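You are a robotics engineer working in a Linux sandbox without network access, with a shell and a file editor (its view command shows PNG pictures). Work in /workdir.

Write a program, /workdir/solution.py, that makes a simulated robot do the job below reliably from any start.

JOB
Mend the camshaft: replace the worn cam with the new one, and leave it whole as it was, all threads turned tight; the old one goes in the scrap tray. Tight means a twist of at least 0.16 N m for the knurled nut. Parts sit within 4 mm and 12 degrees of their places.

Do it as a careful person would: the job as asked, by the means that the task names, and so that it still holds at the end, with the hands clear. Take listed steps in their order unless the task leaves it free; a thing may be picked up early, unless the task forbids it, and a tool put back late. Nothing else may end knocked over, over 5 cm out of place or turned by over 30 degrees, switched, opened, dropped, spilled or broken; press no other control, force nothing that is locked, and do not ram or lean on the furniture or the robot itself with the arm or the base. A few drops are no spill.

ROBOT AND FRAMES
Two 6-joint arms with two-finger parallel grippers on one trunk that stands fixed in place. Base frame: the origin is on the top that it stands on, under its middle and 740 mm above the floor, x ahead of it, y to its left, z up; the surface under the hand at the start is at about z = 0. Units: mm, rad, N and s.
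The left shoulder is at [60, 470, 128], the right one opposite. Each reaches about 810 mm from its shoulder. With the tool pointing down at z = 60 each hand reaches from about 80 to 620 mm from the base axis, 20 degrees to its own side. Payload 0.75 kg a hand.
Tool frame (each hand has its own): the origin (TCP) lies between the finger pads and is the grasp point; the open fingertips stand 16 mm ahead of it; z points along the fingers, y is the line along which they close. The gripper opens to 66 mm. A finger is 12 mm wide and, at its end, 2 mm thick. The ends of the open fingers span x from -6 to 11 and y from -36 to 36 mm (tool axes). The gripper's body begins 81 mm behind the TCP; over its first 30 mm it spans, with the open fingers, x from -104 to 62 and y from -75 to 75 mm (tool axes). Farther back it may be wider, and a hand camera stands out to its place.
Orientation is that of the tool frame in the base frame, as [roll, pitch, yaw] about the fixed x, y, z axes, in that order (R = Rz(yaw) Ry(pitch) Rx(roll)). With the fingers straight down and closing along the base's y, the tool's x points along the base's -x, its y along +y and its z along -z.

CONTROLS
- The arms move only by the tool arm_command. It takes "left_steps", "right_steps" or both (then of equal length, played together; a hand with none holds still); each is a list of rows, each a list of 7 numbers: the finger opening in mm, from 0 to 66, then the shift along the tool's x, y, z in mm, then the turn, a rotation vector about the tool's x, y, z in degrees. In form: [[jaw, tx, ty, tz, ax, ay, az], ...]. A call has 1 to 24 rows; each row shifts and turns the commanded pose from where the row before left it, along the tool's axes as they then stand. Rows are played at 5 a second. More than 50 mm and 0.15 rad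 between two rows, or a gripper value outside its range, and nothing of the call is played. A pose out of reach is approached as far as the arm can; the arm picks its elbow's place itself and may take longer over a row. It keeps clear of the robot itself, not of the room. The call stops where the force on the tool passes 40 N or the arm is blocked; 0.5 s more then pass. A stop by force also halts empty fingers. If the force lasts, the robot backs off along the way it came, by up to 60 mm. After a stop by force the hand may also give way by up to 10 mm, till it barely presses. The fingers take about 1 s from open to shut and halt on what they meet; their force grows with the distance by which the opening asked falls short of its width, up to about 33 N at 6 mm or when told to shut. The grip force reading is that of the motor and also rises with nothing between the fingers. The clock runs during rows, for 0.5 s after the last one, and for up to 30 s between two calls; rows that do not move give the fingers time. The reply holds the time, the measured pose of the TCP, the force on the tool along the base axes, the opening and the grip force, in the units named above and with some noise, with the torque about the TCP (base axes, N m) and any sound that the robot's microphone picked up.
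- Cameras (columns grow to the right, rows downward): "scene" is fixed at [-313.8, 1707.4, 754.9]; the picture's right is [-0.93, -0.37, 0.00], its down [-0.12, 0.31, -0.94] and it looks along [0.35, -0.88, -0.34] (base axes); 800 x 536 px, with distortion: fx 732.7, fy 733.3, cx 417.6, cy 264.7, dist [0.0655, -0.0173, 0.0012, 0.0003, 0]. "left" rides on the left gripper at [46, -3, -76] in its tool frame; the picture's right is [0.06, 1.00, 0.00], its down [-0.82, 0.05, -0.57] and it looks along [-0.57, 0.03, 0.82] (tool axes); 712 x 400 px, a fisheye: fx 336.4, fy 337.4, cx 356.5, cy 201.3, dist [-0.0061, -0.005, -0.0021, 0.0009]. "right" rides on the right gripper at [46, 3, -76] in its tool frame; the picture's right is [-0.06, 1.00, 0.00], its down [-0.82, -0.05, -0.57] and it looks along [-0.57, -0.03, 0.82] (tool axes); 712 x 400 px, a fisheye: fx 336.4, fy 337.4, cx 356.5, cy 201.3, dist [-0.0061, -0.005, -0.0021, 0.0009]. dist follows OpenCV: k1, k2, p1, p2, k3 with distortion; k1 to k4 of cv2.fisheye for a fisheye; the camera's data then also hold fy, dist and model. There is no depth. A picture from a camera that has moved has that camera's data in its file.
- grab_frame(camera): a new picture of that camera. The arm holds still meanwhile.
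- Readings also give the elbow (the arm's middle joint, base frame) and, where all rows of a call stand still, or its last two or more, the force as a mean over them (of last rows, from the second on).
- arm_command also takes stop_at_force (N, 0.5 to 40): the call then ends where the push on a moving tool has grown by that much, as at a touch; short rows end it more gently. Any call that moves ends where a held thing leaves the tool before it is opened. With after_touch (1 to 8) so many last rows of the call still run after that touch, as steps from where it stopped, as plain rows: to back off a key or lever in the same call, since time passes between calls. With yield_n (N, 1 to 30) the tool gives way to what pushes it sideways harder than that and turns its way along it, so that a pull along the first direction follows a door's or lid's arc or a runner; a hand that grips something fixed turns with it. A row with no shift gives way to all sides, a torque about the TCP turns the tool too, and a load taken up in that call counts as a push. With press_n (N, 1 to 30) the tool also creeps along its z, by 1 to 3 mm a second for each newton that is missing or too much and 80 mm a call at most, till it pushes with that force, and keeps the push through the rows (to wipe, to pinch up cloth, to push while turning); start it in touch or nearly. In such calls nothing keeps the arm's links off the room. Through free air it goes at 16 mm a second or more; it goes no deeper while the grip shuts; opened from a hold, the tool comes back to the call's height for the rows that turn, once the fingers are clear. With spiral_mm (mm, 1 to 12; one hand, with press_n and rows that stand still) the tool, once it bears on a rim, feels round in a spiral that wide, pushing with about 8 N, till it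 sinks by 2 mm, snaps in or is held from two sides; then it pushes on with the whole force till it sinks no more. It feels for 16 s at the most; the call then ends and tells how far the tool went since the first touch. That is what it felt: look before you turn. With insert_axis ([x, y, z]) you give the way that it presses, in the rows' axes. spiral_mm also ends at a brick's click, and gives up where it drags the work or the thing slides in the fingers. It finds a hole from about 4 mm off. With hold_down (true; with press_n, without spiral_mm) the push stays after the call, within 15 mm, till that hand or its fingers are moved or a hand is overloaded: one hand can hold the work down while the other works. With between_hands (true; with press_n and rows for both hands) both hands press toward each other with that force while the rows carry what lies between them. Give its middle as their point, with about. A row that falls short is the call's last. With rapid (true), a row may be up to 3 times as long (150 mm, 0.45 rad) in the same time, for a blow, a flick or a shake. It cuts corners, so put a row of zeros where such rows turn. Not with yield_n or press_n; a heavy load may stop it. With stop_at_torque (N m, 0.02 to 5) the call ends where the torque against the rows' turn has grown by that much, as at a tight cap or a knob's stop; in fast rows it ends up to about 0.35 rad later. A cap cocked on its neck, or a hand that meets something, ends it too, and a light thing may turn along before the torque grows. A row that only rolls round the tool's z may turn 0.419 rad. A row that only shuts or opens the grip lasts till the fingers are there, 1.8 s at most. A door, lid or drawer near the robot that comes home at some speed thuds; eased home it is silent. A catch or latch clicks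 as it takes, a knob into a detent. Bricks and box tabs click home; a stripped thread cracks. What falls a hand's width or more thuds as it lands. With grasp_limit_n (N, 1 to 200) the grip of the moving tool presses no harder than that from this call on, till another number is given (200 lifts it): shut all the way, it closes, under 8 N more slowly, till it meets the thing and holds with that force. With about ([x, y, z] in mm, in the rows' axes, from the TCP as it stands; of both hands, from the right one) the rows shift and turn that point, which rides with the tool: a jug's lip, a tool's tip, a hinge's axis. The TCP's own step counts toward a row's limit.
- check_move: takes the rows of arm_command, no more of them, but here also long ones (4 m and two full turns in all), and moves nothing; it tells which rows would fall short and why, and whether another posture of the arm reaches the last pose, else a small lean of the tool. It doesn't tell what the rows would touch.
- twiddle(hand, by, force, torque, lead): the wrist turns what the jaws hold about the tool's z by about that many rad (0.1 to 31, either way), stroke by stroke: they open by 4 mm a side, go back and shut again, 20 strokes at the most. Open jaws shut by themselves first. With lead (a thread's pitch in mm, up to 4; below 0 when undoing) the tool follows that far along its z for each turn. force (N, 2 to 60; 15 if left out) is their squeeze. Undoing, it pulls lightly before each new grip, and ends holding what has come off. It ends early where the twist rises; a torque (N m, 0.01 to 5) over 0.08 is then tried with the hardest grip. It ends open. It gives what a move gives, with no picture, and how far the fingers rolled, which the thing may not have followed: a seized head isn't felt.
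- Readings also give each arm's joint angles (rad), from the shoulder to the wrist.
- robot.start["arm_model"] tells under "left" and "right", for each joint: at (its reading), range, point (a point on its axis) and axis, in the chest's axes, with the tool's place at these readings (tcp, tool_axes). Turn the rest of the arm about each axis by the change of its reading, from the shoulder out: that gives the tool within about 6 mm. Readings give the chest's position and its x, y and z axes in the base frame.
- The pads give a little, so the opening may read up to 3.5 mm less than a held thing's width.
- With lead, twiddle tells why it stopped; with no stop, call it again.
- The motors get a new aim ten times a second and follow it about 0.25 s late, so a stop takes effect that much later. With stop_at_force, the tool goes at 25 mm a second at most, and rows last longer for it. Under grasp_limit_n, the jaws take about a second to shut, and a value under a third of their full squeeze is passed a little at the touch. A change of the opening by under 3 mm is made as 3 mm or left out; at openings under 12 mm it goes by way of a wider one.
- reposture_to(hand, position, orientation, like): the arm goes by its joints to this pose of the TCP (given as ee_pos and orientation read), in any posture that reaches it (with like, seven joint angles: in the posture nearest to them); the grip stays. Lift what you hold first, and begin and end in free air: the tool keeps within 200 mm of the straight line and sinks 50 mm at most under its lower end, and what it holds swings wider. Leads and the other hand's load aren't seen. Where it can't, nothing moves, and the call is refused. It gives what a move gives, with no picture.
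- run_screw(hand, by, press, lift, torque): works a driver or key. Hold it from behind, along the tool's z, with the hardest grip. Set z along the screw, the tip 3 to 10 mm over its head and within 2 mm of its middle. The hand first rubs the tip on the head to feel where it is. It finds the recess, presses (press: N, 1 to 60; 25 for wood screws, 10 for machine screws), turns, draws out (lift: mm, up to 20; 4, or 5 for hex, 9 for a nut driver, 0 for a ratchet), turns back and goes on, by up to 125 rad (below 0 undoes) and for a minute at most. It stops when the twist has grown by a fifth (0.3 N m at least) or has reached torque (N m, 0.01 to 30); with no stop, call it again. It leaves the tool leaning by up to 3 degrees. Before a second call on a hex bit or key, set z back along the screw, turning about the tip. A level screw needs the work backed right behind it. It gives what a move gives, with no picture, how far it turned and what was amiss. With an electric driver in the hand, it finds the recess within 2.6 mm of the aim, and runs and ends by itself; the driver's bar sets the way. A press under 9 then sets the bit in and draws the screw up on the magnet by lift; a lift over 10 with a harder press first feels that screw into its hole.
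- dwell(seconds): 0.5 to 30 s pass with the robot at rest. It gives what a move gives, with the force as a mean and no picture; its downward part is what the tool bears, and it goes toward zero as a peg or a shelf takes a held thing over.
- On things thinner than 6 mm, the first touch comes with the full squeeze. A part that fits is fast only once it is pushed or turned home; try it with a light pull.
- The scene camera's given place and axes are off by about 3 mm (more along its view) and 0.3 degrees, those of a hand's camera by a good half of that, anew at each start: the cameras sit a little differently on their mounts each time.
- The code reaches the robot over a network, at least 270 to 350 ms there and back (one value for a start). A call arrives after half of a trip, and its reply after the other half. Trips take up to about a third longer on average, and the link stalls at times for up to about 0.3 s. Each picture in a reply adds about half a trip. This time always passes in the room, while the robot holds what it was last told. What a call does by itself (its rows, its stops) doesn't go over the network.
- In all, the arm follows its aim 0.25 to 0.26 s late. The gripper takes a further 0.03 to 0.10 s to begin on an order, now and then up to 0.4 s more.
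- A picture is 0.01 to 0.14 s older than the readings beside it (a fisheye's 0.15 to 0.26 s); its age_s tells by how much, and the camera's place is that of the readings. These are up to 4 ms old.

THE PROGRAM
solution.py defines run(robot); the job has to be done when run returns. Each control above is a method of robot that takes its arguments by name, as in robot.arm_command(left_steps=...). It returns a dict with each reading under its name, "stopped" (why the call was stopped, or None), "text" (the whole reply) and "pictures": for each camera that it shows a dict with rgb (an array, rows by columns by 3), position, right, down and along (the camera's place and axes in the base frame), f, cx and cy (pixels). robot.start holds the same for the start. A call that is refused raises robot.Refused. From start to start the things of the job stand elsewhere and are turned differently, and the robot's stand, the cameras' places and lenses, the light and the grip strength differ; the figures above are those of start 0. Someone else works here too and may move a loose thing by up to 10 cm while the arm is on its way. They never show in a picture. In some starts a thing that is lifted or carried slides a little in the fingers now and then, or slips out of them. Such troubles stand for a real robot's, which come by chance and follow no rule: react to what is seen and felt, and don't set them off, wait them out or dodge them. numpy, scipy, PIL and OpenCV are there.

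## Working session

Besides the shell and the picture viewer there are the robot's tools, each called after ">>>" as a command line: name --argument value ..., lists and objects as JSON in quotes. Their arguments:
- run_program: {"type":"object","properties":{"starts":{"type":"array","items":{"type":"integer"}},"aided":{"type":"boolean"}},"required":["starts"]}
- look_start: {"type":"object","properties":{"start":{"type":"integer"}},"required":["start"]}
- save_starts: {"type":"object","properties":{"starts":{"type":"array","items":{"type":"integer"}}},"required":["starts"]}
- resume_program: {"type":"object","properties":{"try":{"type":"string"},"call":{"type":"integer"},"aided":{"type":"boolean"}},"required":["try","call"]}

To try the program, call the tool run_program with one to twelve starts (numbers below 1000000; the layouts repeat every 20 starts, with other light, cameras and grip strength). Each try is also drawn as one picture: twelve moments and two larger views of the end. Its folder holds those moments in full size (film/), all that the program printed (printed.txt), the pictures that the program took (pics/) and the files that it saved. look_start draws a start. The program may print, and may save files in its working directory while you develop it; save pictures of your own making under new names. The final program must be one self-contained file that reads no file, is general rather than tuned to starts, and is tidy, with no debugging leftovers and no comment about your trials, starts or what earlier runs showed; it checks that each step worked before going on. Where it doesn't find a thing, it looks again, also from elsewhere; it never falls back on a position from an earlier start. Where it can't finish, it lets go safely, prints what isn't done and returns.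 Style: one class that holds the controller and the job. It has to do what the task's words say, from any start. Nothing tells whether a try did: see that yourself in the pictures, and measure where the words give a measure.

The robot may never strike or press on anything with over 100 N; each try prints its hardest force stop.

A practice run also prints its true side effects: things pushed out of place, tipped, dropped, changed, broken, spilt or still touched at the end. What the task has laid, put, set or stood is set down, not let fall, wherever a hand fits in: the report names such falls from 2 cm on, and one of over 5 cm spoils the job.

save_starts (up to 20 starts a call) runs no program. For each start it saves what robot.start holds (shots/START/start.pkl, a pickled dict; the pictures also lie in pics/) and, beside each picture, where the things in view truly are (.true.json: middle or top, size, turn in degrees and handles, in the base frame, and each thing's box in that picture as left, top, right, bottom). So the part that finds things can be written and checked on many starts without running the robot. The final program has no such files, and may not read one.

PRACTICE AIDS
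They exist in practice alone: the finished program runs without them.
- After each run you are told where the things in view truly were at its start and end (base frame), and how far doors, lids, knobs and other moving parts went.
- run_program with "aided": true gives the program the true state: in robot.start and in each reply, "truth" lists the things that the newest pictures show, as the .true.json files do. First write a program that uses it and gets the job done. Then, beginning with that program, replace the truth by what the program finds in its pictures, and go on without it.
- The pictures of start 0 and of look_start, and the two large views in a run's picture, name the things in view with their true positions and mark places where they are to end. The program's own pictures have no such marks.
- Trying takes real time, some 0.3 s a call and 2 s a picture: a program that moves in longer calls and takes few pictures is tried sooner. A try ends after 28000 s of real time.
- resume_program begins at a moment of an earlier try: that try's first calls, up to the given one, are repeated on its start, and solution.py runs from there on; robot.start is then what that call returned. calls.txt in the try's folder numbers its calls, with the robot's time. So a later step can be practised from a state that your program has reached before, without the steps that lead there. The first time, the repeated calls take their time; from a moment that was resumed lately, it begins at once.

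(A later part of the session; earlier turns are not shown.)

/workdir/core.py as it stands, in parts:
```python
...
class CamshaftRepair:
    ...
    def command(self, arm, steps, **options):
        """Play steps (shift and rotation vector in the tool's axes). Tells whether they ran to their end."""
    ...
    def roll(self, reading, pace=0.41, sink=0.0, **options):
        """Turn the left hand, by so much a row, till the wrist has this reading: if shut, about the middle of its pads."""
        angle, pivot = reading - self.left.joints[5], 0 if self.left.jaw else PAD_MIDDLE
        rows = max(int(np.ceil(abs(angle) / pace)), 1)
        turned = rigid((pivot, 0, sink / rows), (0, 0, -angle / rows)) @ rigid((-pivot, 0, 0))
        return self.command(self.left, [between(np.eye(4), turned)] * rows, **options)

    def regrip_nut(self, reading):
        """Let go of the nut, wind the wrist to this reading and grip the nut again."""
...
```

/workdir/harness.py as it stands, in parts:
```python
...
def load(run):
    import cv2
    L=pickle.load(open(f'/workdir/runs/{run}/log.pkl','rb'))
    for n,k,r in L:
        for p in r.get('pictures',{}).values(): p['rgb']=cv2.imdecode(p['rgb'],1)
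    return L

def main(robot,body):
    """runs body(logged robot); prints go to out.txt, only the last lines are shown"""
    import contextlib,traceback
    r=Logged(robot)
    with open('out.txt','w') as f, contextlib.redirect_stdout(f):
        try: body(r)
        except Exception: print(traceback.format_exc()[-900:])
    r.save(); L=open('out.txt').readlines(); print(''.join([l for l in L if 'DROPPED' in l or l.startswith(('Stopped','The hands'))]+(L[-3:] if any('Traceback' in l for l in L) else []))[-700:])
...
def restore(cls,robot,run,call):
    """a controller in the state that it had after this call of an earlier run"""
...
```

```bash
cd /workdir && python3 - <<'E'
from harness import load
import numpy as np
for run in ('022_start23','024_start24','024_start25','024_start32','022_start22'):
    L=load(run); print(run); tot=0; out=[]
    for i in range(33,82):
        n,k,r=L[i]
        if n!='arm_command': continue
        T=r.get('truth',[]); nut=next((t for t in T if 'nut' in t['name']),None); h=next((t for t in T if 'worn' in t['name']),None)
        if k['left_steps'][0][0]==0: tot+=r['left_joint angles'][-1]-L[i-1][2]['left_joint angles'][-1] if 'left_joint angles' in L[i-1][2] else 0
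        if nut and (len(k['left_steps'])>10 and k['left_steps'][0][0]==0 or tot>36) and nut['centre'][2]<185: out.append('%s%.2f:%d%s'%('' if k['left_steps'][0][0]==0 else 'o',tot/2/np.pi,nut['centre'][2],nut['foot_top_z'] if tot>30 else '')+(' h%s'%h['centre'][:2] if h else ''))
    print('  ',' '.join(out).replace('.0,',',').replace('.0]',']'))
    print('  housing later',[ (i,next((t['centre'][:2] for t in L[i][2].get('truth',[]) if 'white' in t['name']),None)) for i in (0,75,150,290,310,320,330,340) if i<len(L)])
E
```

```text
022_start23
   0.89:166 h[147, 87] 1.78:167 h[147, 87] 2.66:168 h[147, 87] 3.55:169 h[147, 87] 4.44:170 h[147, 87] 5.33:171[163, 180] h[147, 87] 6.22:172[164, 181] h[147, 87] o6.22:172[164, 181] h[147, 87] o6.22:172[164, 181] h[147, 87] o6.22:172[164, 181] h[147, 87] 6.22:172[164, 181] h[147, 87] 7.11:172[164, 181] h[147, 87] 7.11:177[169, 186] h[147, 87] 7.10:173[165, 182] h[147, 87] o7.10:172[164, 181] h[147, 87] o7.10:172[164, 181] h[147, 87] o7.10:172[164, 181] h[147, 87] 7.11:172[164, 181] h[147, 87] 7.40:172[163, 180] h[147, 88] 7.40:172[163, 180] h[147, 88] 7.40:172[163, 180] h[147, 88] o7.40:172[163, 180] h[147, 88]
  housing later [(0, [147.0, 93.0]), (75, [147.0, 93.0])]
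024_start24
   0.89:166 h[197, 87] 1.77:167 h[197, 87] 2.66:168 h[197, 87] 3.55:169 h[197, 87] 4.44:170 h[197, 87] 5.32:171[163, 180] h[197, 87] 6.21:172[164, 181] h[197, 87] o6.21:172[164, 181] h[197, 87] o6.21:172[164, 181] h[197, 87] o6.21:172[164, 181] h[197, 87] 6.21:172[164, 181] h[197, 87] 7.10:172[163, 181] h[197, 87] 7.10:181[172, 189] h[197, 87] 6.69:156[148, 165] h[197, 87] 6.69:107[99, 116] h[197, 87] 6.69:21[12, 30] h[197, 87] 6.69:9[0, 18] h[197, 87]
  housing later [(0, [197.0, 94.0]), (75, [197.0, 94.0]), (150, [197.0, 94.0]), (290, [197.0, 94.0]), (310, [197.0, 94.0]), (320, [196.0, 94.0]), (330, [196.0, 94.0]), (340, [196.0, 94.0])]
024_start25
   0.89:166 h[247, -13] 1.78:167 h[247, -13] 2.66:168 h[247, -13] 3.55:169 h[247, -13] 4.44:170 h[247, -13] 5.33:171[163, 180] h[247, -13] 6.22:172[164, 181] h[247, -13] o6.22:172[164, 181] h[247, -13] o6.22:172[164, 181] h[247, -13] o6.22:172[164, 181] h[247, -13] 6.22:172[164, 181] h[247, -13] 7.10:172[163, 181] h[247, -13] 7.10:181[172, 189] h[247, -13] 6.68:155[146, 163] h[247, -13] 6.68:106[98, 115] h[247, -13] 6.68:22[13, 31] h[247, -13] 6.68:9[0, 18] h[247, -13] o6.68:9[0, 17] h[247, -13]
  housing later [(0, [247.0, -6.0]), (75, [247.0, -6.0]), (150, [247.0, -6.0]), (290, [247.0, -6.0]), (310, [247.0, -6.0]), (320, [247.0, -6.0]), (330, [247.0, -6.0]), (340, [247.0, -6.0])]
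024_start32
   0.88:166 h[196, 87] 1.77:167 h[196, 87] 2.66:168 h[196, 87] 3.55:169 h[196, 87] 4.43:170 h[196, 87] 5.32:171[163, 180] h[196, 87] 6.21:172[163, 181] h[196, 87] o6.21:172[164, 181] h[196, 87] o6.21:172[164, 181] h[196, 87] o6.21:172[164, 181] h[196, 87] 6.21:172[164, 181] h[196, 87] 7.10:172[163, 181] h[196, 87] 7.10:182[174, 191] h[196, 87] 6.68:155[147, 164] h[196, 87] 6.68:107[98, 115] h[196, 87] 6.68:20[11, 29] h[196, 87] 6.68:9[0, 17] h[196, 87]
  housing later [(0, [197.0, 93.0]), (75, [196.0, 94.0]), (150, [196.0, 94.0]), (290, [196.0, 94.0]), (310, [196.0, 94.0]), (320, [196.0, 94.0]), (330, [196.0, 94.0]), (340, [196.0, 94.0])]
022_start22
   0.89:166 h[297, 87] 1.78:167 h[297, 87] 2.67:168 h[297, 87] 3.55:169 h[297, 87] 4.44:170 h[297, 87] 5.33:171[163, 180] h[297, 87] 6.22:172[163, 181] h[297, 87] o6.22:172[164, 181] h[297, 87] o6.22:172[164, 181] h[297, 87] 6.22:172[164, 181] h[297, 87] 7.11:172[164, 181] h[297, 87] 7.11:179[170, 188] h[297, 87] 6.66:157[149, 166] h[297, 87] 6.66:109[100, 118] h[297, 87] 6.66:22[13, 31] h[297, 87] 6.66:9[0, 18] h[297, 87] o6.66:9[0, 17] h[297, 87] o6.66:9[0, 17] h[297, 87] o6.66:9[0, 17] h[297, 87] o6.66:9[0, 17] h[297, 87]
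  housing later [(0, [297.0, 93.0]), (75, [297.0, 94.0]), (150, [297.0, 94.0]), (290, [297.0, 94.0]), (310, [297.0, 94.0]), (320, [297.0, 94.0])]
```

```bash
cd /workdir && python3 - <<'E'
from harness import load
import numpy as np
def show(r): return ' '.join('%s%s%s'%(t['name'][:2]+t['name'].split()[1][:2],[int(x) for x in t['foot_top_z']],t['tilt'] or '') for t in r.get('truth',[]) if 'foot_top_z' in t and t['foot_top_z'][1]>40 and 'chart' not in t['name'])
L=load('027_start25')
for i in (0,1,2,3,8,14,20,30,36): print(i,show(L[i][2]))
L=load('024_start32')
for i in list(range(318,L.__len__())): print(i,L[i][0][:5],L[i][1].get('left_steps',[[0]])[0][0],L[i][2].get('left_contact_force'),show(L[i][2]))
print(L[321][2]['text'])
E
```

```text
0 blca[60, 71] casp[71, 81] whca[81, 92] casp[92, 102] neca[101, 112] casp[112, 122] grca[122, 133] casp[133, 143] yeca[143, 154] knnu[157, 174] casw[0, 171]
1 blca[60, 71] casp[71, 81] whca[81, 92] casp[92, 102] neca[102, 113] casp[113, 123] grca[123, 134] casp[134, 144] yeca[144, 155] knnu[156, 173] casw[0, 171]
2 blca[60, 71] casp[71, 81] whca[81, 92] casp[92, 102] neca[102, 113] casp[113, 123] grca[123, 134] casp[134, 144] yeca[144, 155] knnu[156, 173] casw[0, 171]
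3 blca[60, 71] casp[71, 81] whca[81, 92] casp[92, 102] neca[102, 113] casp[113, 123] grca[123, 134] casp[134, 144] yeca[144, 155] knnu[156, 173] casw[0, 171]
8 blca[60, 71] casp[71, 81] whca[81, 92] casp[92, 102] neca[102, 113] casp[113, 123] grca[123, 134] casp[134, 144] yeca[144, 155] knnu[156, 173] casw[0, 171]
14 blca[60, 71] casp[71, 81] whca[81, 92] casp[92, 102] neca[102, 113] casp[113, 123] grca[123, 134] casp[134, 144] yeca[144, 155] knnu[156, 173] casw[0, 171]
20 blca[60, 71] casp[71, 81] whca[81, 92] casp[92, 102] neca[102, 113] casp[113, 123] grca[123, 134] casp[134, 144] yeca[144, 155] knnu[156, 173] casw[0, 171]
30 blca[60, 71] casp[71, 81] whca[81, 92] casp[92, 102] neca[102, 113] casp[113, 123] grca[123, 134] casp[134, 144] yeca[144, 155] knnu[156, 173] casw[0, 171]
36 blca[60, 71] casp[71, 81] whca[81, 92] casp[92, 102] neca[102, 113] casp[113, 123] grca[123, 134] casp[134, 144] yeca[144, 155] knnu[156, 173] casw[0, 171]
318 arm_c 48.0 [2.3, -5.1, 0.0] blca[60, 71] casp[71, 81] whca[81, 92] casp[92, 102] neca[101, 112] casp[112, 122] grca[122, 133] casp[133, 143] yeca[143, 154] knnu[157, 174] casw[0, 171]
319 arm_c 48.0 [2.6, -7.4, 1.9] blca[60, 71] casp[71, 81] whca[81, 92] casp[92, 102] neca[101, 112] casp[112, 122] grca[122, 133] casp[133, 143] yeca[143, 154] knnu[157, 174] casw[0, 171]
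320 arm_c 0.0 [3.2, -8.8, 2.1] blca[60, 71] casp[71, 81] whca[81, 92] casp[92, 102] neca[101, 112] casp[112, 122] grca[122, 133] casp[133, 143] yeca[143, 154] knnu[157, 174] casw[0, 171]
321 arm_c 0.0 [-0.9, 3.6, -2.2] blca[60, 71] casp[71, 81] whca[81, 92] casp[92, 102] neca[102, 113] casp[113, 123] grca[123, 134] casp[134, 144] yeca[144, 155] knnu[156, 173] casw[0, 171]
322 arm_c 0.0 [2.9, -9.2, -0.5] blca[60, 71] casp[71, 81] whca[81, 92] casp[92, 102] neca[102, 113] casp[113, 123] grca[123, 134] casp[134, 144] yeca[144, 155] knnu[156, 173] casw[0, 171]
323 arm_c 48.0 [1.6, -6.7, 0.2] blca[60, 71] casp[71, 81] whca[81, 92] casp[92, 102] neca[102, 113] casp[113, 123] grca[123, 134] casp[134, 144] yeca[144, 155] knnu[156, 173] casw[0, 171]
324 arm_c 48.0 [0.2, -0.1, -1.4] blca[60, 71] casp[71, 81] whca[81, 92] casp[92, 102] neca[102, 113] casp[113, 123] grca[123, 134] casp[134, 144] yeca[144, 155] knnu[156, 173] casw[0, 171]
325 arm_c 48.0 [1.5, -2.7, 1.8] blca[60, 71] casp[71, 81] whca[81, 92] casp[92, 102] neca[102, 113] casp[113, 123] grca[123, 134] casp[134, 144] yeca[144, 155] knnu[156, 173] casw[0, 171]
326 arm_c 0.0 [0.7, -2.9, 5.1] blca[60, 71] casp[71, 81] whca[81, 92] casp[92, 102] neca[102, 113] casp[113, 123] grca[123, 134] casp[134, 144] yeca[144, 155] knnu[156, 173] casw[0, 171]
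327 arm_c 0.0 [-0.9, -2.4, 0.3] blca[60, 71] casp[71, 81] whca[81, 92] casp[92, 102] neca[102, 113] casp[113, 123] grca[123, 134] casp[134, 144] yeca[144, 155] knnu[155, 172] casw[0, 171]
328 arm_c 0.0 [-0.2, -1.3, 2.8] blca[60, 71] casp[71, 81] whca[81, 92] casp[92, 102] neca[102, 113] casp[113, 123] grca[123, 134] casp[134, 144] yeca[144, 155] knnu[155, 172] casw[0, 171]
329 arm_c 48.0 [1.6, -3.4, 2.4] blca[60, 71] casp[71, 81] whca[81, 92] casp[92, 102] neca[102, 113] casp[113, 123] grca[123, 134] casp[134, 144] yeca[144, 155] knnu[155, 172] casw[0, 171]
330 arm_c 48.0 [1.2, -2.5, 1.1] blca[60, 71] casp[71, 81] whca[81, 92] casp[92, 102] neca[102, 113] casp[113, 123] grca[123, 134] casp[134, 144] yeca[144, 155] knnu[155, 172] casw[0, 171]
331 arm_c 0.0 [1.0, -3.2, 1.6] blca[60, 71] casp[71, 81] whca[81, 92] casp[92, 102] neca[102, 113] casp[113, 123] grca[123, 134] casp[134, 144] yeca[144, 155] knnu[155, 172] casw[0, 171]
332 arm_c 0.0 [1.1, 0.5, -0.5] blca[60, 71] casp[71, 81] whca[81, 92] casp[92, 102] neca[102, 113] casp[113, 123] grca[123, 134] casp[134, 144] yeca[144, 155] knnu[155, 172] casw[0, 171]
333 repos 0 [0.9, -1.5, 1.8] blca[60, 71] casp[71, 81] whca[81, 92] casp[92, 102] neca[102, 113] casp[113, 123] grca[123, 134] casp[134, 144] yeca[144, 155] knnu[155, 172] casw[0, 171]
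334 arm_c 0.0 [-0.9, 2.2, -0.3] blca[60, 71] casp[71, 81] whca[81, 92] casp[92, 102] neca[102, 113] casp[113, 123] grca[123, 134] casp[134, 144] yeca[144, 155] knnu[155, 172] casw[0, 171]
335 arm_c 0.0 [0.9, -1.5, 2.1] blca[60, 71] casp[71, 81] whca[81, 92] casp[92, 102] neca[102, 113] casp[113, 123] grca[123, 134] casp[134, 144] yeca[144, 155] knnu[155, 172] casw[0, 171]
336 arm_c 0.0 [0.8, -2.8, 2.3] blca[60, 71] casp[71, 81] whca[81, 92] casp[92, 102] neca[102, 113] casp[113, 123] grca[123, 134] casp[134, 144] yeca[144, 155] knnu[155, 172] casw[0, 171]
337 arm_c 66.0 [-0.7, 2.8, -1.6] blca[60, 71] casp[71, 81] whca[81, 92] casp[92, 102] neca[102, 113] casp[113, 123] grca[123, 134] casp[134, 144] yeca[144, 155] knnu[155, 172] casw[0, 171]
338 arm_c 66.0 [0.3, -0.6, -4.3] blca[60, 71] casp[71, 81] whca[81, 92] casp[92, 102] neca[102, 113] casp[113, 123] grca[123, 134] casp[134, 144] yeca[144, 155] knnu[155, 172] casw[0, 171]
339 arm_c 66.0 [0.8, -0.4, -2.9] blca[60, 71] casp[71, 81] whca[81, 92] casp[92, 102] neca[102, 113] casp[113, 123] grca[123, 134] casp[134, 144] yeca[144, 155] knnu[155, 172] casw[0, 171]
340 arm_c 66.0 [4.4, -0.4, 3.7] blca[60, 71] casp[71, 81] whca[81, 92] casp[92, 102] neca[102, 113] casp[113, 123] grca[123, 134] casp[134, 144] yeca[144, 155] knnu[155, 172]
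time: 644.5
left_ee_pos: [189.1, 89.2, 176.2]
left_orientation: [-3.106, 0.033, 1.377]
left_contact_force: [-0.9, 3.6, -2.2]
left_torque: [-0.17, 0.1, 0.04]
left_width: 33.2
left_finger_force: 33.2
left_joint angles: [1.222, 0.147, 0.0, 1.56, 0.047, 1.426, -0.553]
left_elbow: [95.0, 373.9, 415.9]
right_ee_pos: [250.2, -468.1, 332.8]
right_orientation: [3.122, -0.012, -2.662]
right_contact_force: [-0.2, -0.2, 0.3]
right_torque: [0.02, 0.0, 0.02]
right_width: 57.8
right_finger_force: 0.1
right_joint angles: [-0.002, -0.476, 0.0, 1.67, 0.01, 1.969, -0.476]
right_elbow: [-25.0, -470.0, 422.0]
left joints allow a turn about the tool's z of: [2.443, -3.491]
chest position: [0.1, 0.1, 128.1]
chest axes: [[1.0, 0.0, -0.0001], [0.0, 1.0, 0.0], [0.0001, 0.0, 1.0]]
```

```bash
cd /workdir && cat > solution.py <<'E'
for f in ('core','harness','trace'): exec(open('/workdir/%s.py'%f).read())
def run(robot): main(robot,body)
def nutz(j): return ' '.join('%d/%d'%(t['foot_top_z'][0],t['yaw']) for t in j.reply.get('truth',[]) if 'nut' in t['name'] or 'yellow' in t['name'])
def body(r):
    z=r.start['left_ee_pos'][1]
    run,call={1:('024_start24',350),0:('024_start25',340)}[int(z>40)]
    j=restore(CamshaftRepair,r,run,call); j.robot.job=j; a=j.left
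    def step(d):
        j.command(a,[np.array([0,0,0,0,0,-d])]+[np.zeros(6)]*2)
        print('%.2f %.2f'%(a.joints[5],j.reply['left_torque'][2]),nutz(j),j.reply.get('heard',''),end=' | ')
        return j.reply['left_torque'][2]
    j.regrip_nut(0)
    print('undo')
    for k in range(9): step(0.08)
    print('\nredo')
    for k in range(22):
        if step(-0.06)>0.55: break
    print('\nundo far')
    for k in range(3):
        j.regrip_nut(-2.7)
        for m in range(4): j.roll(-2.7+1.35*(m+1)); print('%.2f'%j.reply['left_torque'][2],nutz(j),end=' | ')
    print('\nredo far')
    for k in range(5):
        j.regrip_nut(2.7)
        for m in range(6):
            ok=j.roll(2.7-0.9*(m+1),pace=0.14,stop_at_torque=0.2); print('%.2f'%j.reply['left_torque'][2],nutz(j),end=' | ')
            if not ok: return
E
```

```text
(no output)
```

>>> resume_program --try "024_start24" --call 350 --aided true

```text
start 24: the program ran to its end; ended at 825 s after 71 calls; force stops 0; side effects: cs nut is still touched; picture: runs/029_start24/film.png
truly, at the start (base frame, mm): blue cam middle [191.0, 90.0, 65.0], turned -90.0 degrees; white cam middle [197.0, 94.0, 86.0], turned 150.0 degrees; new cam middle [40.0, -145.0, 6.0], turned -8.0 degrees; green cam middle [193.0, 94.0, 128.0], turned -150.0 degrees; yellow cam middle [193.0, 87.0, 149.0], turned -30.0 degrees; knurled nut middle [195.0, 90.0, 165.0], turned -90.0 degrees; worn cam middle [197.0, 87.0, 107.0], turned 30.0 degrees; scrap tray top [371.0, -232.0, 4.0], turned -75.0 degrees; timing chart middle [437.0, 343.0, 133.0], turned -92.0 degrees; cam switch housing middle [207.0, 90.0, 85.0], turned -90.0 degrees; scrap tray middle [371.0, -232.0, 18.0], turned -75.0 degrees
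truly, at the end (base frame, mm): blue cam middle [190.0, 91.0, 65.0], turned -90.0 degrees; white cam middle [196.0, 94.0, 86.0], turned 150.0 degrees; new cam middle [196.0, 88.0, 107.0], turned 30.0 degrees; green cam middle [192.0, 95.0, 128.0], turned -150.0 degrees; yellow cam middle [192.0, 88.0, 149.0], turned -33.0 degrees; knurled nut middle [194.0, 91.0, 165.0], turned -148.0 degrees; worn cam middle [377.0, -231.0, 10.0], turned 102.0 degrees; scrap tray top [370.0, -232.0, 4.0], turned -75.0 degrees; cam switch housing middle [206.0, 91.0, 85.0], turned -90.0 degrees; timing chart middle [437.0, 343.0, 133.0], turned -92.0 degrees; scrap tray middle [370.0, -232.0, 18.0], turned -75.0 degrees
```

>>> resume_program --try "024_start25" --call 340 --aided true

```text
start 25: the program ran to its end; ended at 880 s after 89 calls; force stops 0; side effects: cs nut is still touched; picture: runs/030_start25/film.png
truly, at the start (base frame, mm): blue cam middle [241.0, -10.0, 65.0], turned -90.0 degrees; cam spacer middle [245.0, -10.0, 76.0], turned -90.0 degrees; white cam middle [247.0, -6.0, 86.0], turned 150.0 degrees; cam spacer middle [245.0, -10.0, 97.0], turned -90.0 degrees; new cam middle [190.0, -198.0, 6.0], turned -7.0 degrees; cam spacer middle [245.0, -10.0, 117.0], turned -90.0 degrees; green cam middle [243.0, -6.0, 128.0], turned -150.0 degrees; cam spacer middle [245.0, -10.0, 138.0], turned -90.0 degrees; yellow cam middle [243.0, -13.0, 149.0], turned -30.0 degrees; knurled nut middle [245.0, -10.0, 165.0], turned -90.0 degrees; worn cam middle [247.0, -13.0, 107.0], turned 30.0 degrees; scrap tray top [366.0, -218.0, 4.0], turned -122.0 degrees; scrap tray middle [366.0, -218.0, 18.0], turned -122.0 degrees; timing chart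 middle [494.0, 265.0, 133.0], turned -93.0 degrees; cam switch housing middle [257.0, -10.0, 85.0], turned -90.0 degrees
truly, at the end (base frame, mm): blue cam middle [241.0, -10.0, 65.0], turned -90.0 degrees; cam spacer middle [245.0, -10.0, 76.0], turned -90.0 degrees; white cam middle [247.0, -6.0, 86.0], turned 150.0 degrees; cam spacer middle [245.0, -10.0, 97.0], turned -90.0 degrees; new cam middle [247.0, -13.0, 107.0], turned 32.0 degrees; cam spacer middle [245.0, -10.0, 117.0], turned -90.0 degrees; green cam middle [243.0, -6.0, 128.0], turned -149.0 degrees; cam spacer middle [245.0, -10.0, 138.0], turned -99.0 degrees; yellow cam middle [243.0, -13.0, 149.0], turned -31.0 degrees; knurled nut middle [245.0, -10.0, 165.0], turned 155.0 degrees; worn cam middle [370.0, -216.0, 10.0], turned 60.0 degrees; scrap tray top [366.0, -218.0, 4.0], turned -122.0 degrees; cam switch housing middle [257.0, -10.0, 85.0], turned -90.0 degrees; scrap tray middle [366.0, -218.0, 18.0], turned -122.0 degrees; timing chart middle [494.0, 265.0, 133.0], turned -93.0 degrees
```

```bash
cd /workdir && for d in runs/029* runs/030*; do echo; echo $d; cat $d/out.txt ; done
```

```text
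runs/029_start24
undo
0.07 -0.09 144/-32 155/160  | 0.13 -0.29 144/-32 155/161  | 0.22 -0.18 144/-32 155/167  | 0.30 -0.18 144/-32 155/172  | 0.39 -0.11 144/-32 155/177  | 0.47 -0.10 144/-32 155/-179  | 0.56 -0.07 144/-31 155/-174  | 0.63 -0.12 144/-31 155/-170  | 0.72 -0.10 144/-31 155/-165  | 
redo
0.67 0.04 144/-31 155/-168  | 0.62 0.10 144/-32 155/-171  | 0.56 0.10 144/-32 155/-174  | 0.50 0.09 144/-32 155/-178  | 0.44 0.11 144/-33 155/179  | 0.39 0.17 144/-33 155/176  | 0.33 0.13 144/-33 155/172  | 0.27 0.19 144/-33 155/169  | 0.22 0.24 144/-33 155/166  | 0.16 0.29 144/-33 155/163  | 0.11 0.31 144/-33 155/160  | 0.06 0.43 144/-33 155/157  | 0.00 0.42 144/-33 155/154  | -0.05 0.48 144/-33 155/152  | -0.11 0.58 144/-33 155/150  | 
undo far
-0.08 144/-33 155/-135 | -0.03 144/-33 155/-57 | -0.03 144/-33 155/20 | -0.03 144/-33 156/98 | -0.02 144/-33 156/173 | -0.07 144/-33 156/-110 | -0.10 144/-33 156/-33 | -0.07 144/-33 157/44 | -0.06 144/-33 157/120 | -0.01 144/-33 157/-163 | 0.00 144/-33 158/-85 | -0.05 143/-33 158/-8 | 
redo far
0.09 143/-33 158/-59 | 0.05 143/-33 157/-111 | 0.07 143/-33 157/-162 | 0.08 143/-33 157/146 | 0.04 143/-33 157/94 | 0.03 143/-33 157/43 | 0.02 143/-33 157/-8 | 0.01 143/-33 156/-59 | 0.09 143/-33 156/-111 | -0.03 143/-33 156/-148 | 
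runs/030_start25
undo
0.05 -0.20 143/-31 156/161  | 0.12 -0.32 143/-31 156/165  | 0.21 -0.24 143/-31 156/169  | 0.29 -0.19 143/-31 156/174  | 0.38 -0.08 143/-31 156/179  | 0.46 -0.04 143/-31 156/-176  | 0.54 -0.04 143/-31 156/-171  | 0.62 -0.04 144/-31 156/-167  | 0.70 -0.09 144/-31 156/-163  | 
redo
0.66 -0.02 144/-31 156/-165  | 0.60 0.03 144/-31 156/-168  | 0.54 0.04 144/-31 156/-172  | 0.48 0.01 144/-31 156/-175  | 0.42 0.00 144/-31 156/-179  | 0.36 0.03 144/-31 156/178  | 0.30 0.05 144/-31 156/174  | 0.24 0.03 144/-31 156/171  | 0.18 0.04 144/-31 156/168  | 0.12 0.05 144/-31 156/164  | 0.06 0.05 144/-31 156/161  | 0.00 0.03 144/-31 156/157  | -0.06 0.03 144/-31 156/154  | -0.12 0.07 144/-31 156/150  | -0.18 0.04 144/-31 156/147  | -0.24 0.03 144/-31 156/143  | -0.30 0.08 144/-31 156/140  | -0.36 0.03 144/-31 156/137  | -0.42 0.05 144/-31 156/133  | -0.48 0.03 144/-31 156/130  | -0.53 0.06 144/-31 156/126  | -0.60 0.05 144/-31 156/123  | 
undo far
-0.03 144/-31 156/-161 | -0.05 144/-31 156/-84 | -0.07 144/-31 157/-6 | 0.00 144/-31 157/71 | -0.09 144/-31 157/140 | -0.06 144/-31 157/-142 | -0.04 143/-31 158/-65 | -0.05 143/-31 158/13 | -0.01 143/-31 158/88 | -0.04 143/-31 159/166 | -0.03 143/-31 159/-116 | -0.04 143/-31 159/-39 | 
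redo far
0.09 143/-31 159/-91 | 0.07 143/-31 159/-142 | 0.01 143/-31 159/166 | 0.04 143/-31 158/114 | 0.06 143/-31 158/62 | 0.04 143/-31 158/11 | 0.07 143/-31 158/-40 | 0.03 143/-31 158/-91 | 0.03 143/-31 157/-143 | 0.07 143/-31 157/166 | 0.08 143/-31 157/114 | 0.09 143/-31 157/62 | 0.01 143/-31 157/13 | 0.07 143/-31 157/-38 | 0.04 143/-31 156/-89 | 0.05 143/-31 156/-136 | 0.20 143/-31 156/173 | -0.03 143/-31 156/155 | 
```

```bash
cd /workdir && ls && wc -l p[0-9]_*.py && cat p1_geom.py p2_arms.py
```

```text
build.py
core.py
dbg.py
dev.py
drops.py
ed.py
fr.pkl
fr.py
harness.py
lay.py
layouts.pkl
mont.py
nut2.py
nutlog.py
old
p1_geom.py
p2_arms.py
p3_vision.py
p4_shapes.py
p5_ctrl.py
p6_see.py
p7_hand.py
p8_shaft.py
p9_job.py
pics
rep.py
runs
shots
solution.py
start0
t.py
t2.py
t3.py
t4.py
t5.py
trace.py
v
  104 p1_geom.py
  137 p2_arms.py
  203 p3_vision.py
  212 p4_shapes.py
  205 p5_ctrl.py
  148 p6_see.py
  145 p7_hand.py
  145 p8_shaft.py
   97 p9_job.py
 1396 total
import itertools
from types import SimpleNamespace as Record

import cv2
import numpy as np
from scipy import ndimage
from scipy.spatial.transform import Rotation

OPEN = 66.0
TIP = 16.0
# The middle of the pads lies this far along the tool's x.
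PAD_MIDDLE = 2.5
OVERTURNED = np.diag([-1.0, 1, -1, 1])


# ---------------------------------------------------------------- geometry

def rigid(shift=(0, 0, 0), turn=(0, 0, 0)):
    """The 4x4 pose with this shift and rotation vector."""
    pose = np.eye(4)
    pose[:3, :3] = cv2.Rodrigues(np.array(turn, float))[0]
    pose[:3, 3] = shift
    return pose


def framed(origin, axes):
    """The 4x4 pose with this origin and these three axes."""
    return rigid(origin, Rotation.from_matrix(np.transpose(axes)).as_rotvec())


def upright(x, y, z=0.0, yaw=0.0):
    return rigid((x, y, z), (0, 0, yaw))


def invert(pose):
    back = np.eye(4)
    back[:3, :3] = pose[:3, :3].T
    back[:3, 3] = -pose[:3, 3] @ pose[:3, :3]
    return back


def between(first, second):
    """The shift and rotation vector that lead from one pose to another, in the axes of the first."""
    step = invert(first) @ second
    return np.r_[step[:3, 3], Rotation.from_matrix(step[:3, :3]).as_rotvec()]


def stepped(pose, step):
    return pose @ rigid(step[:3], step[3:])


def carry(pose, points):
    return np.asarray(points, float) @ pose[:3, :3].T + pose[:3, 3]


def raised(pose, height):
    return rigid((0, 0, height)) @ pose


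def levelled(pose):
    return upright(*pose[:3, 3], heading(pose))


def wrap(angle):
    return (angle + np.pi) % (2 * np.pi) - np.pi


def heading(pose):
    return np.arctan2(pose[1, 0], pose[0, 0])


def pointing_down(point, yaw):
    """The tool at this point, fingers straight down, its camera looking toward the given direction."""
    return upright(*point, yaw) @ OVERTURNED


def forward(arm, joints, jacobian=False):
    """The tool's pose, by the arm's own model, at these joint angles."""
    pose, lines = np.eye(4), []
    for axis, point, angle in zip(arm.axes, arm.points, joints - arm.rest):
        lines.append((pose[:3, :3] @ axis, carry(pose, point)))
        step = rigid(turn=axis * angle)
        step[:3, 3] = point - step[:3, :3] @ point
        pose = pose @ step
    pose = pose @ arm.tool
    if not jacobian:
        return pose
    axes, points = np.array(lines).transpose(1, 0, 2)
    return pose, np.c_[np.cross(axes, pose[:3, 3] - points), axes].T


def inverse(arm, goal, joints):
    """The joint angles near the given ones that put the tool at the goal, or None."""
    joints = np.array(joints, float)
    for _ in range(40):
        pose, jacobian = forward(arm, joints, True)
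        miss = (between(pose, goal).reshape(2, 3) @ pose[:3, :3].T).ravel()
        if np.abs(miss[:3]).max() < 0.01 and np.abs(miss[3:]).max() < 1e-4:
            return joints
        step = np.linalg.lstsq(jacobian, miss, rcond=None)[0]
        joints += step * min(1.0, 0.4 / np.abs(step).max())
    return None


# ---------------------------------------------------------------- the arms

# How far each joint trails its command: by friction, by weight, and over how short a way back the friction turns round.
FRICTION = np.array([2.5, 11.0, 8.0, 2.0, 3.6, 3.8]) * 1e-3
SAG = np.array([0.0, -14.0, -7.5, 0.0, 0.0, 0.0]) * 1e-3
REVERSAL = np.array([2.0, 6.0, 6.0, 4.0, 6.0, 5.0]) * 1e-3
# What is unknown about an arm: its joint zeros, its camera's mount, its foot, and where it sees the housing.
ZEROS, MOUNT, FOOT, HOUSING = slice(0, 6), slice(6, 12), slice(12, 15), slice(15, 18)
SPREAD = np.r_[[0.015] * 3, [0.04] * 3, [1.5] * 3, [0.004] * 3, [3.0] * 3, 15, 15, 0.15]
# What those errors leave unexplained in a sighting.
PLAY = np.diag([0.25] * 3 + [0.002] * 3) ** 2


def base_pose(arm, errors=None):
    """The robot's base in the housing's frame, which is the frame of all true poses."""
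    errors = arm.errors if errors is None else errors
    x, y, yaw = errors[HOUSING]
    return invert(upright(x, y, 0, yaw)) @ rigid(errors[FOOT])


def tool_pose(arm, joints, errors=None):
    """Where the tool truly is at these joint readings."""
    errors = arm.errors if errors is None else errors
    return base_pose(arm, errors) @ forward(arm, joints + errors[ZEROS])


def mount_pose(arm, errors):
    return stepped(arm.mount, errors[MOUNT])


def camera_pose(arm, joints, errors=None):
    errors = arm.errors if errors is None else errors
    return tool_pose(arm, joints, errors) @ mount_pose(arm, errors)


def outward(arm, points):
    """The level way from the arm's shoulder to a point, or to each of several."""
    return np.asarray(points)[..., :2] - carry(base_pose(arm), arm.shoulder)[:2]


def bearing(arm, point):
    return np.arctan2(*outward(arm, point)[::-1])


def joints_for(arm, goal, near=None):
    """The joint readings at which the tool truly is at the goal, or None if that is out of easy reach."""
    goal = invert(base_pose(arm)) @ goal
    if near is None:
        out = goal[:2, 3] - arm.shoulder[:2]
        near = np.array([np.arctan2(out[1], out[0]) * arm.axes[0, 2], 0.2, 1.4, 0, np.pi - 1.6, 0])
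        near[5] = between(forward(arm, near), goal)[5] * arm.axes[5] @ arm.tool[:3, 2]
    joints = inverse(arm, goal, near)
    if joints is None:
        return None
    joints -= arm.errors[ZEROS]
    return joints if ((joints > arm.limits[:, 0]) & (joints < arm.limits[:, 1])).all() else None


def reaching(arm, goal, most_lean=0.6):
    """Joint readings for the tool at the goal, leaning outward no more than it has to; None if it can't."""
    across = bearing(arm, goal[:3, 3]) - np.pi / 2
    for lean in np.arange(0, most_lean + 0.01, 0.05):
        leaning = rigid(turn=(lean * np.cos(across), lean * np.sin(across), 0)) @ goal
        leaning[:3, 3] = goal[:3, 3]
        joints = joints_for(arm, leaning)
        if joints is not None and joints[2] > arm.limits[2, 0] + 0.1:
            return joints
    return None


def can_work_at(arm, pose):
    """Whether the hand reaches this pose, and a little above it, upright and with room to spare in its joints."""
    postures = [joints_for(arm, raised(pose, height)) for height in (0, 45)]
    return all(joints is not None and joints[2] > arm.limits[2, 0] + 0.15 and abs(joints[5]) < 2.75 for joints in postures)


def wrist_turn(arm, poses):
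    """For each pose of the tool, how far its camera looks away from straight ahead of the shoulder."""
    out = outward(arm, poses[:, :3, 3])
    return abs(wrap(np.arctan2(-poses[:, 1, 0], -poses[:, 0, 0]) - np.arctan2(out[:, 1], out[:, 0])))


def burden(arm, joints):
    """The share of its usual sag and friction that each joint has in this posture."""
    return np.array([1, np.linalg.norm(forward(arm, joints)[:2, 3] - arm.shoulder[:2]) / 400, 1, 1, 1, 1])


def eased(rows):
    """Shares of a way, one a row, that start and end gently and otherwise keep the pace of so many rows."""
    weights = np.r_[0.5, np.ones(max(int(np.ceil(rows - 1.3)), 0)), 0.55, 0.25]
    return np.cumsum(weights) / weights.sum()


def assume_housing(arm, x, y, yaw):
    """Start the arm's estimate of where the housing stands in the base frame."""
    arm.prior[HOUSING] = arm.errors[HOUSING] = x, y, yaw


def loosen(arm, share):
    """Allow for the housing having moved since it was last seen, by this share of the first doubt about its place."""
    leeway = np.zeros(len(SPREAD))
    leeway[HOUSING] = share * SPREAD[HOUSING]
    arm.covariance = arm.covariance + np.diag(leeway ** 2)
    arm.prior, arm.prior_covariance, arm.sightings = arm.errors.copy(), arm.covariance, []


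def foresee(arm, joints):
    """Where the arm's camera should see the housing at these joint readings (with none: its own tool).

    Gives that pose and how it moves with each of the arm's errors.
    """
    pose, *nudged = [invert(mount_pose(arm, errors) if joints is None else camera_pose(arm, joints, errors))
                     for errors in (arm.errors, *(arm.errors + np.diag(SPREAD * 1e-4)))]
    return pose, np.transpose([between(pose, other) for other in nudged]) / (SPREAD * 1e-4)


def expect(arm, joints=None):
    """The foreseen pose and its covariance."""
    pose, slopes = foresee(arm, joints)
    return pose, slopes @ arm.covariance @ slopes.T + PLAY


def calibrate(arm, fit, joints=None):
    """Take in one more sighting and estimate the arm's errors anew from all of them."""
    doubt = np.linalg.inv(fit.knowledge + np.linalg.inv(PLAY) * 1e-6) + PLAY
    arm.sightings = arm.sightings + [(joints, fit.pose, np.linalg.inv(doubt))]
    for turn in range(3):
        knowledge = np.linalg.inv(arm.prior_covariance)
        pull = knowledge @ (arm.prior - arm.errors)
        for joints, seen, weight in arm.sightings:
            pose, slopes = foresee(arm, joints)
            miss = between(pose, seen)
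            trust = 1 / (1 + miss @ weight @ miss / 16) if turn else 1.0
            knowledge += trust * slopes.T @ weight @ slopes
            pull += trust * slopes.T @ weight @ miss
        arm.covariance = np.linalg.inv(knowledge)
        arm.errors = arm.errors + arm.covariance @ pull
```

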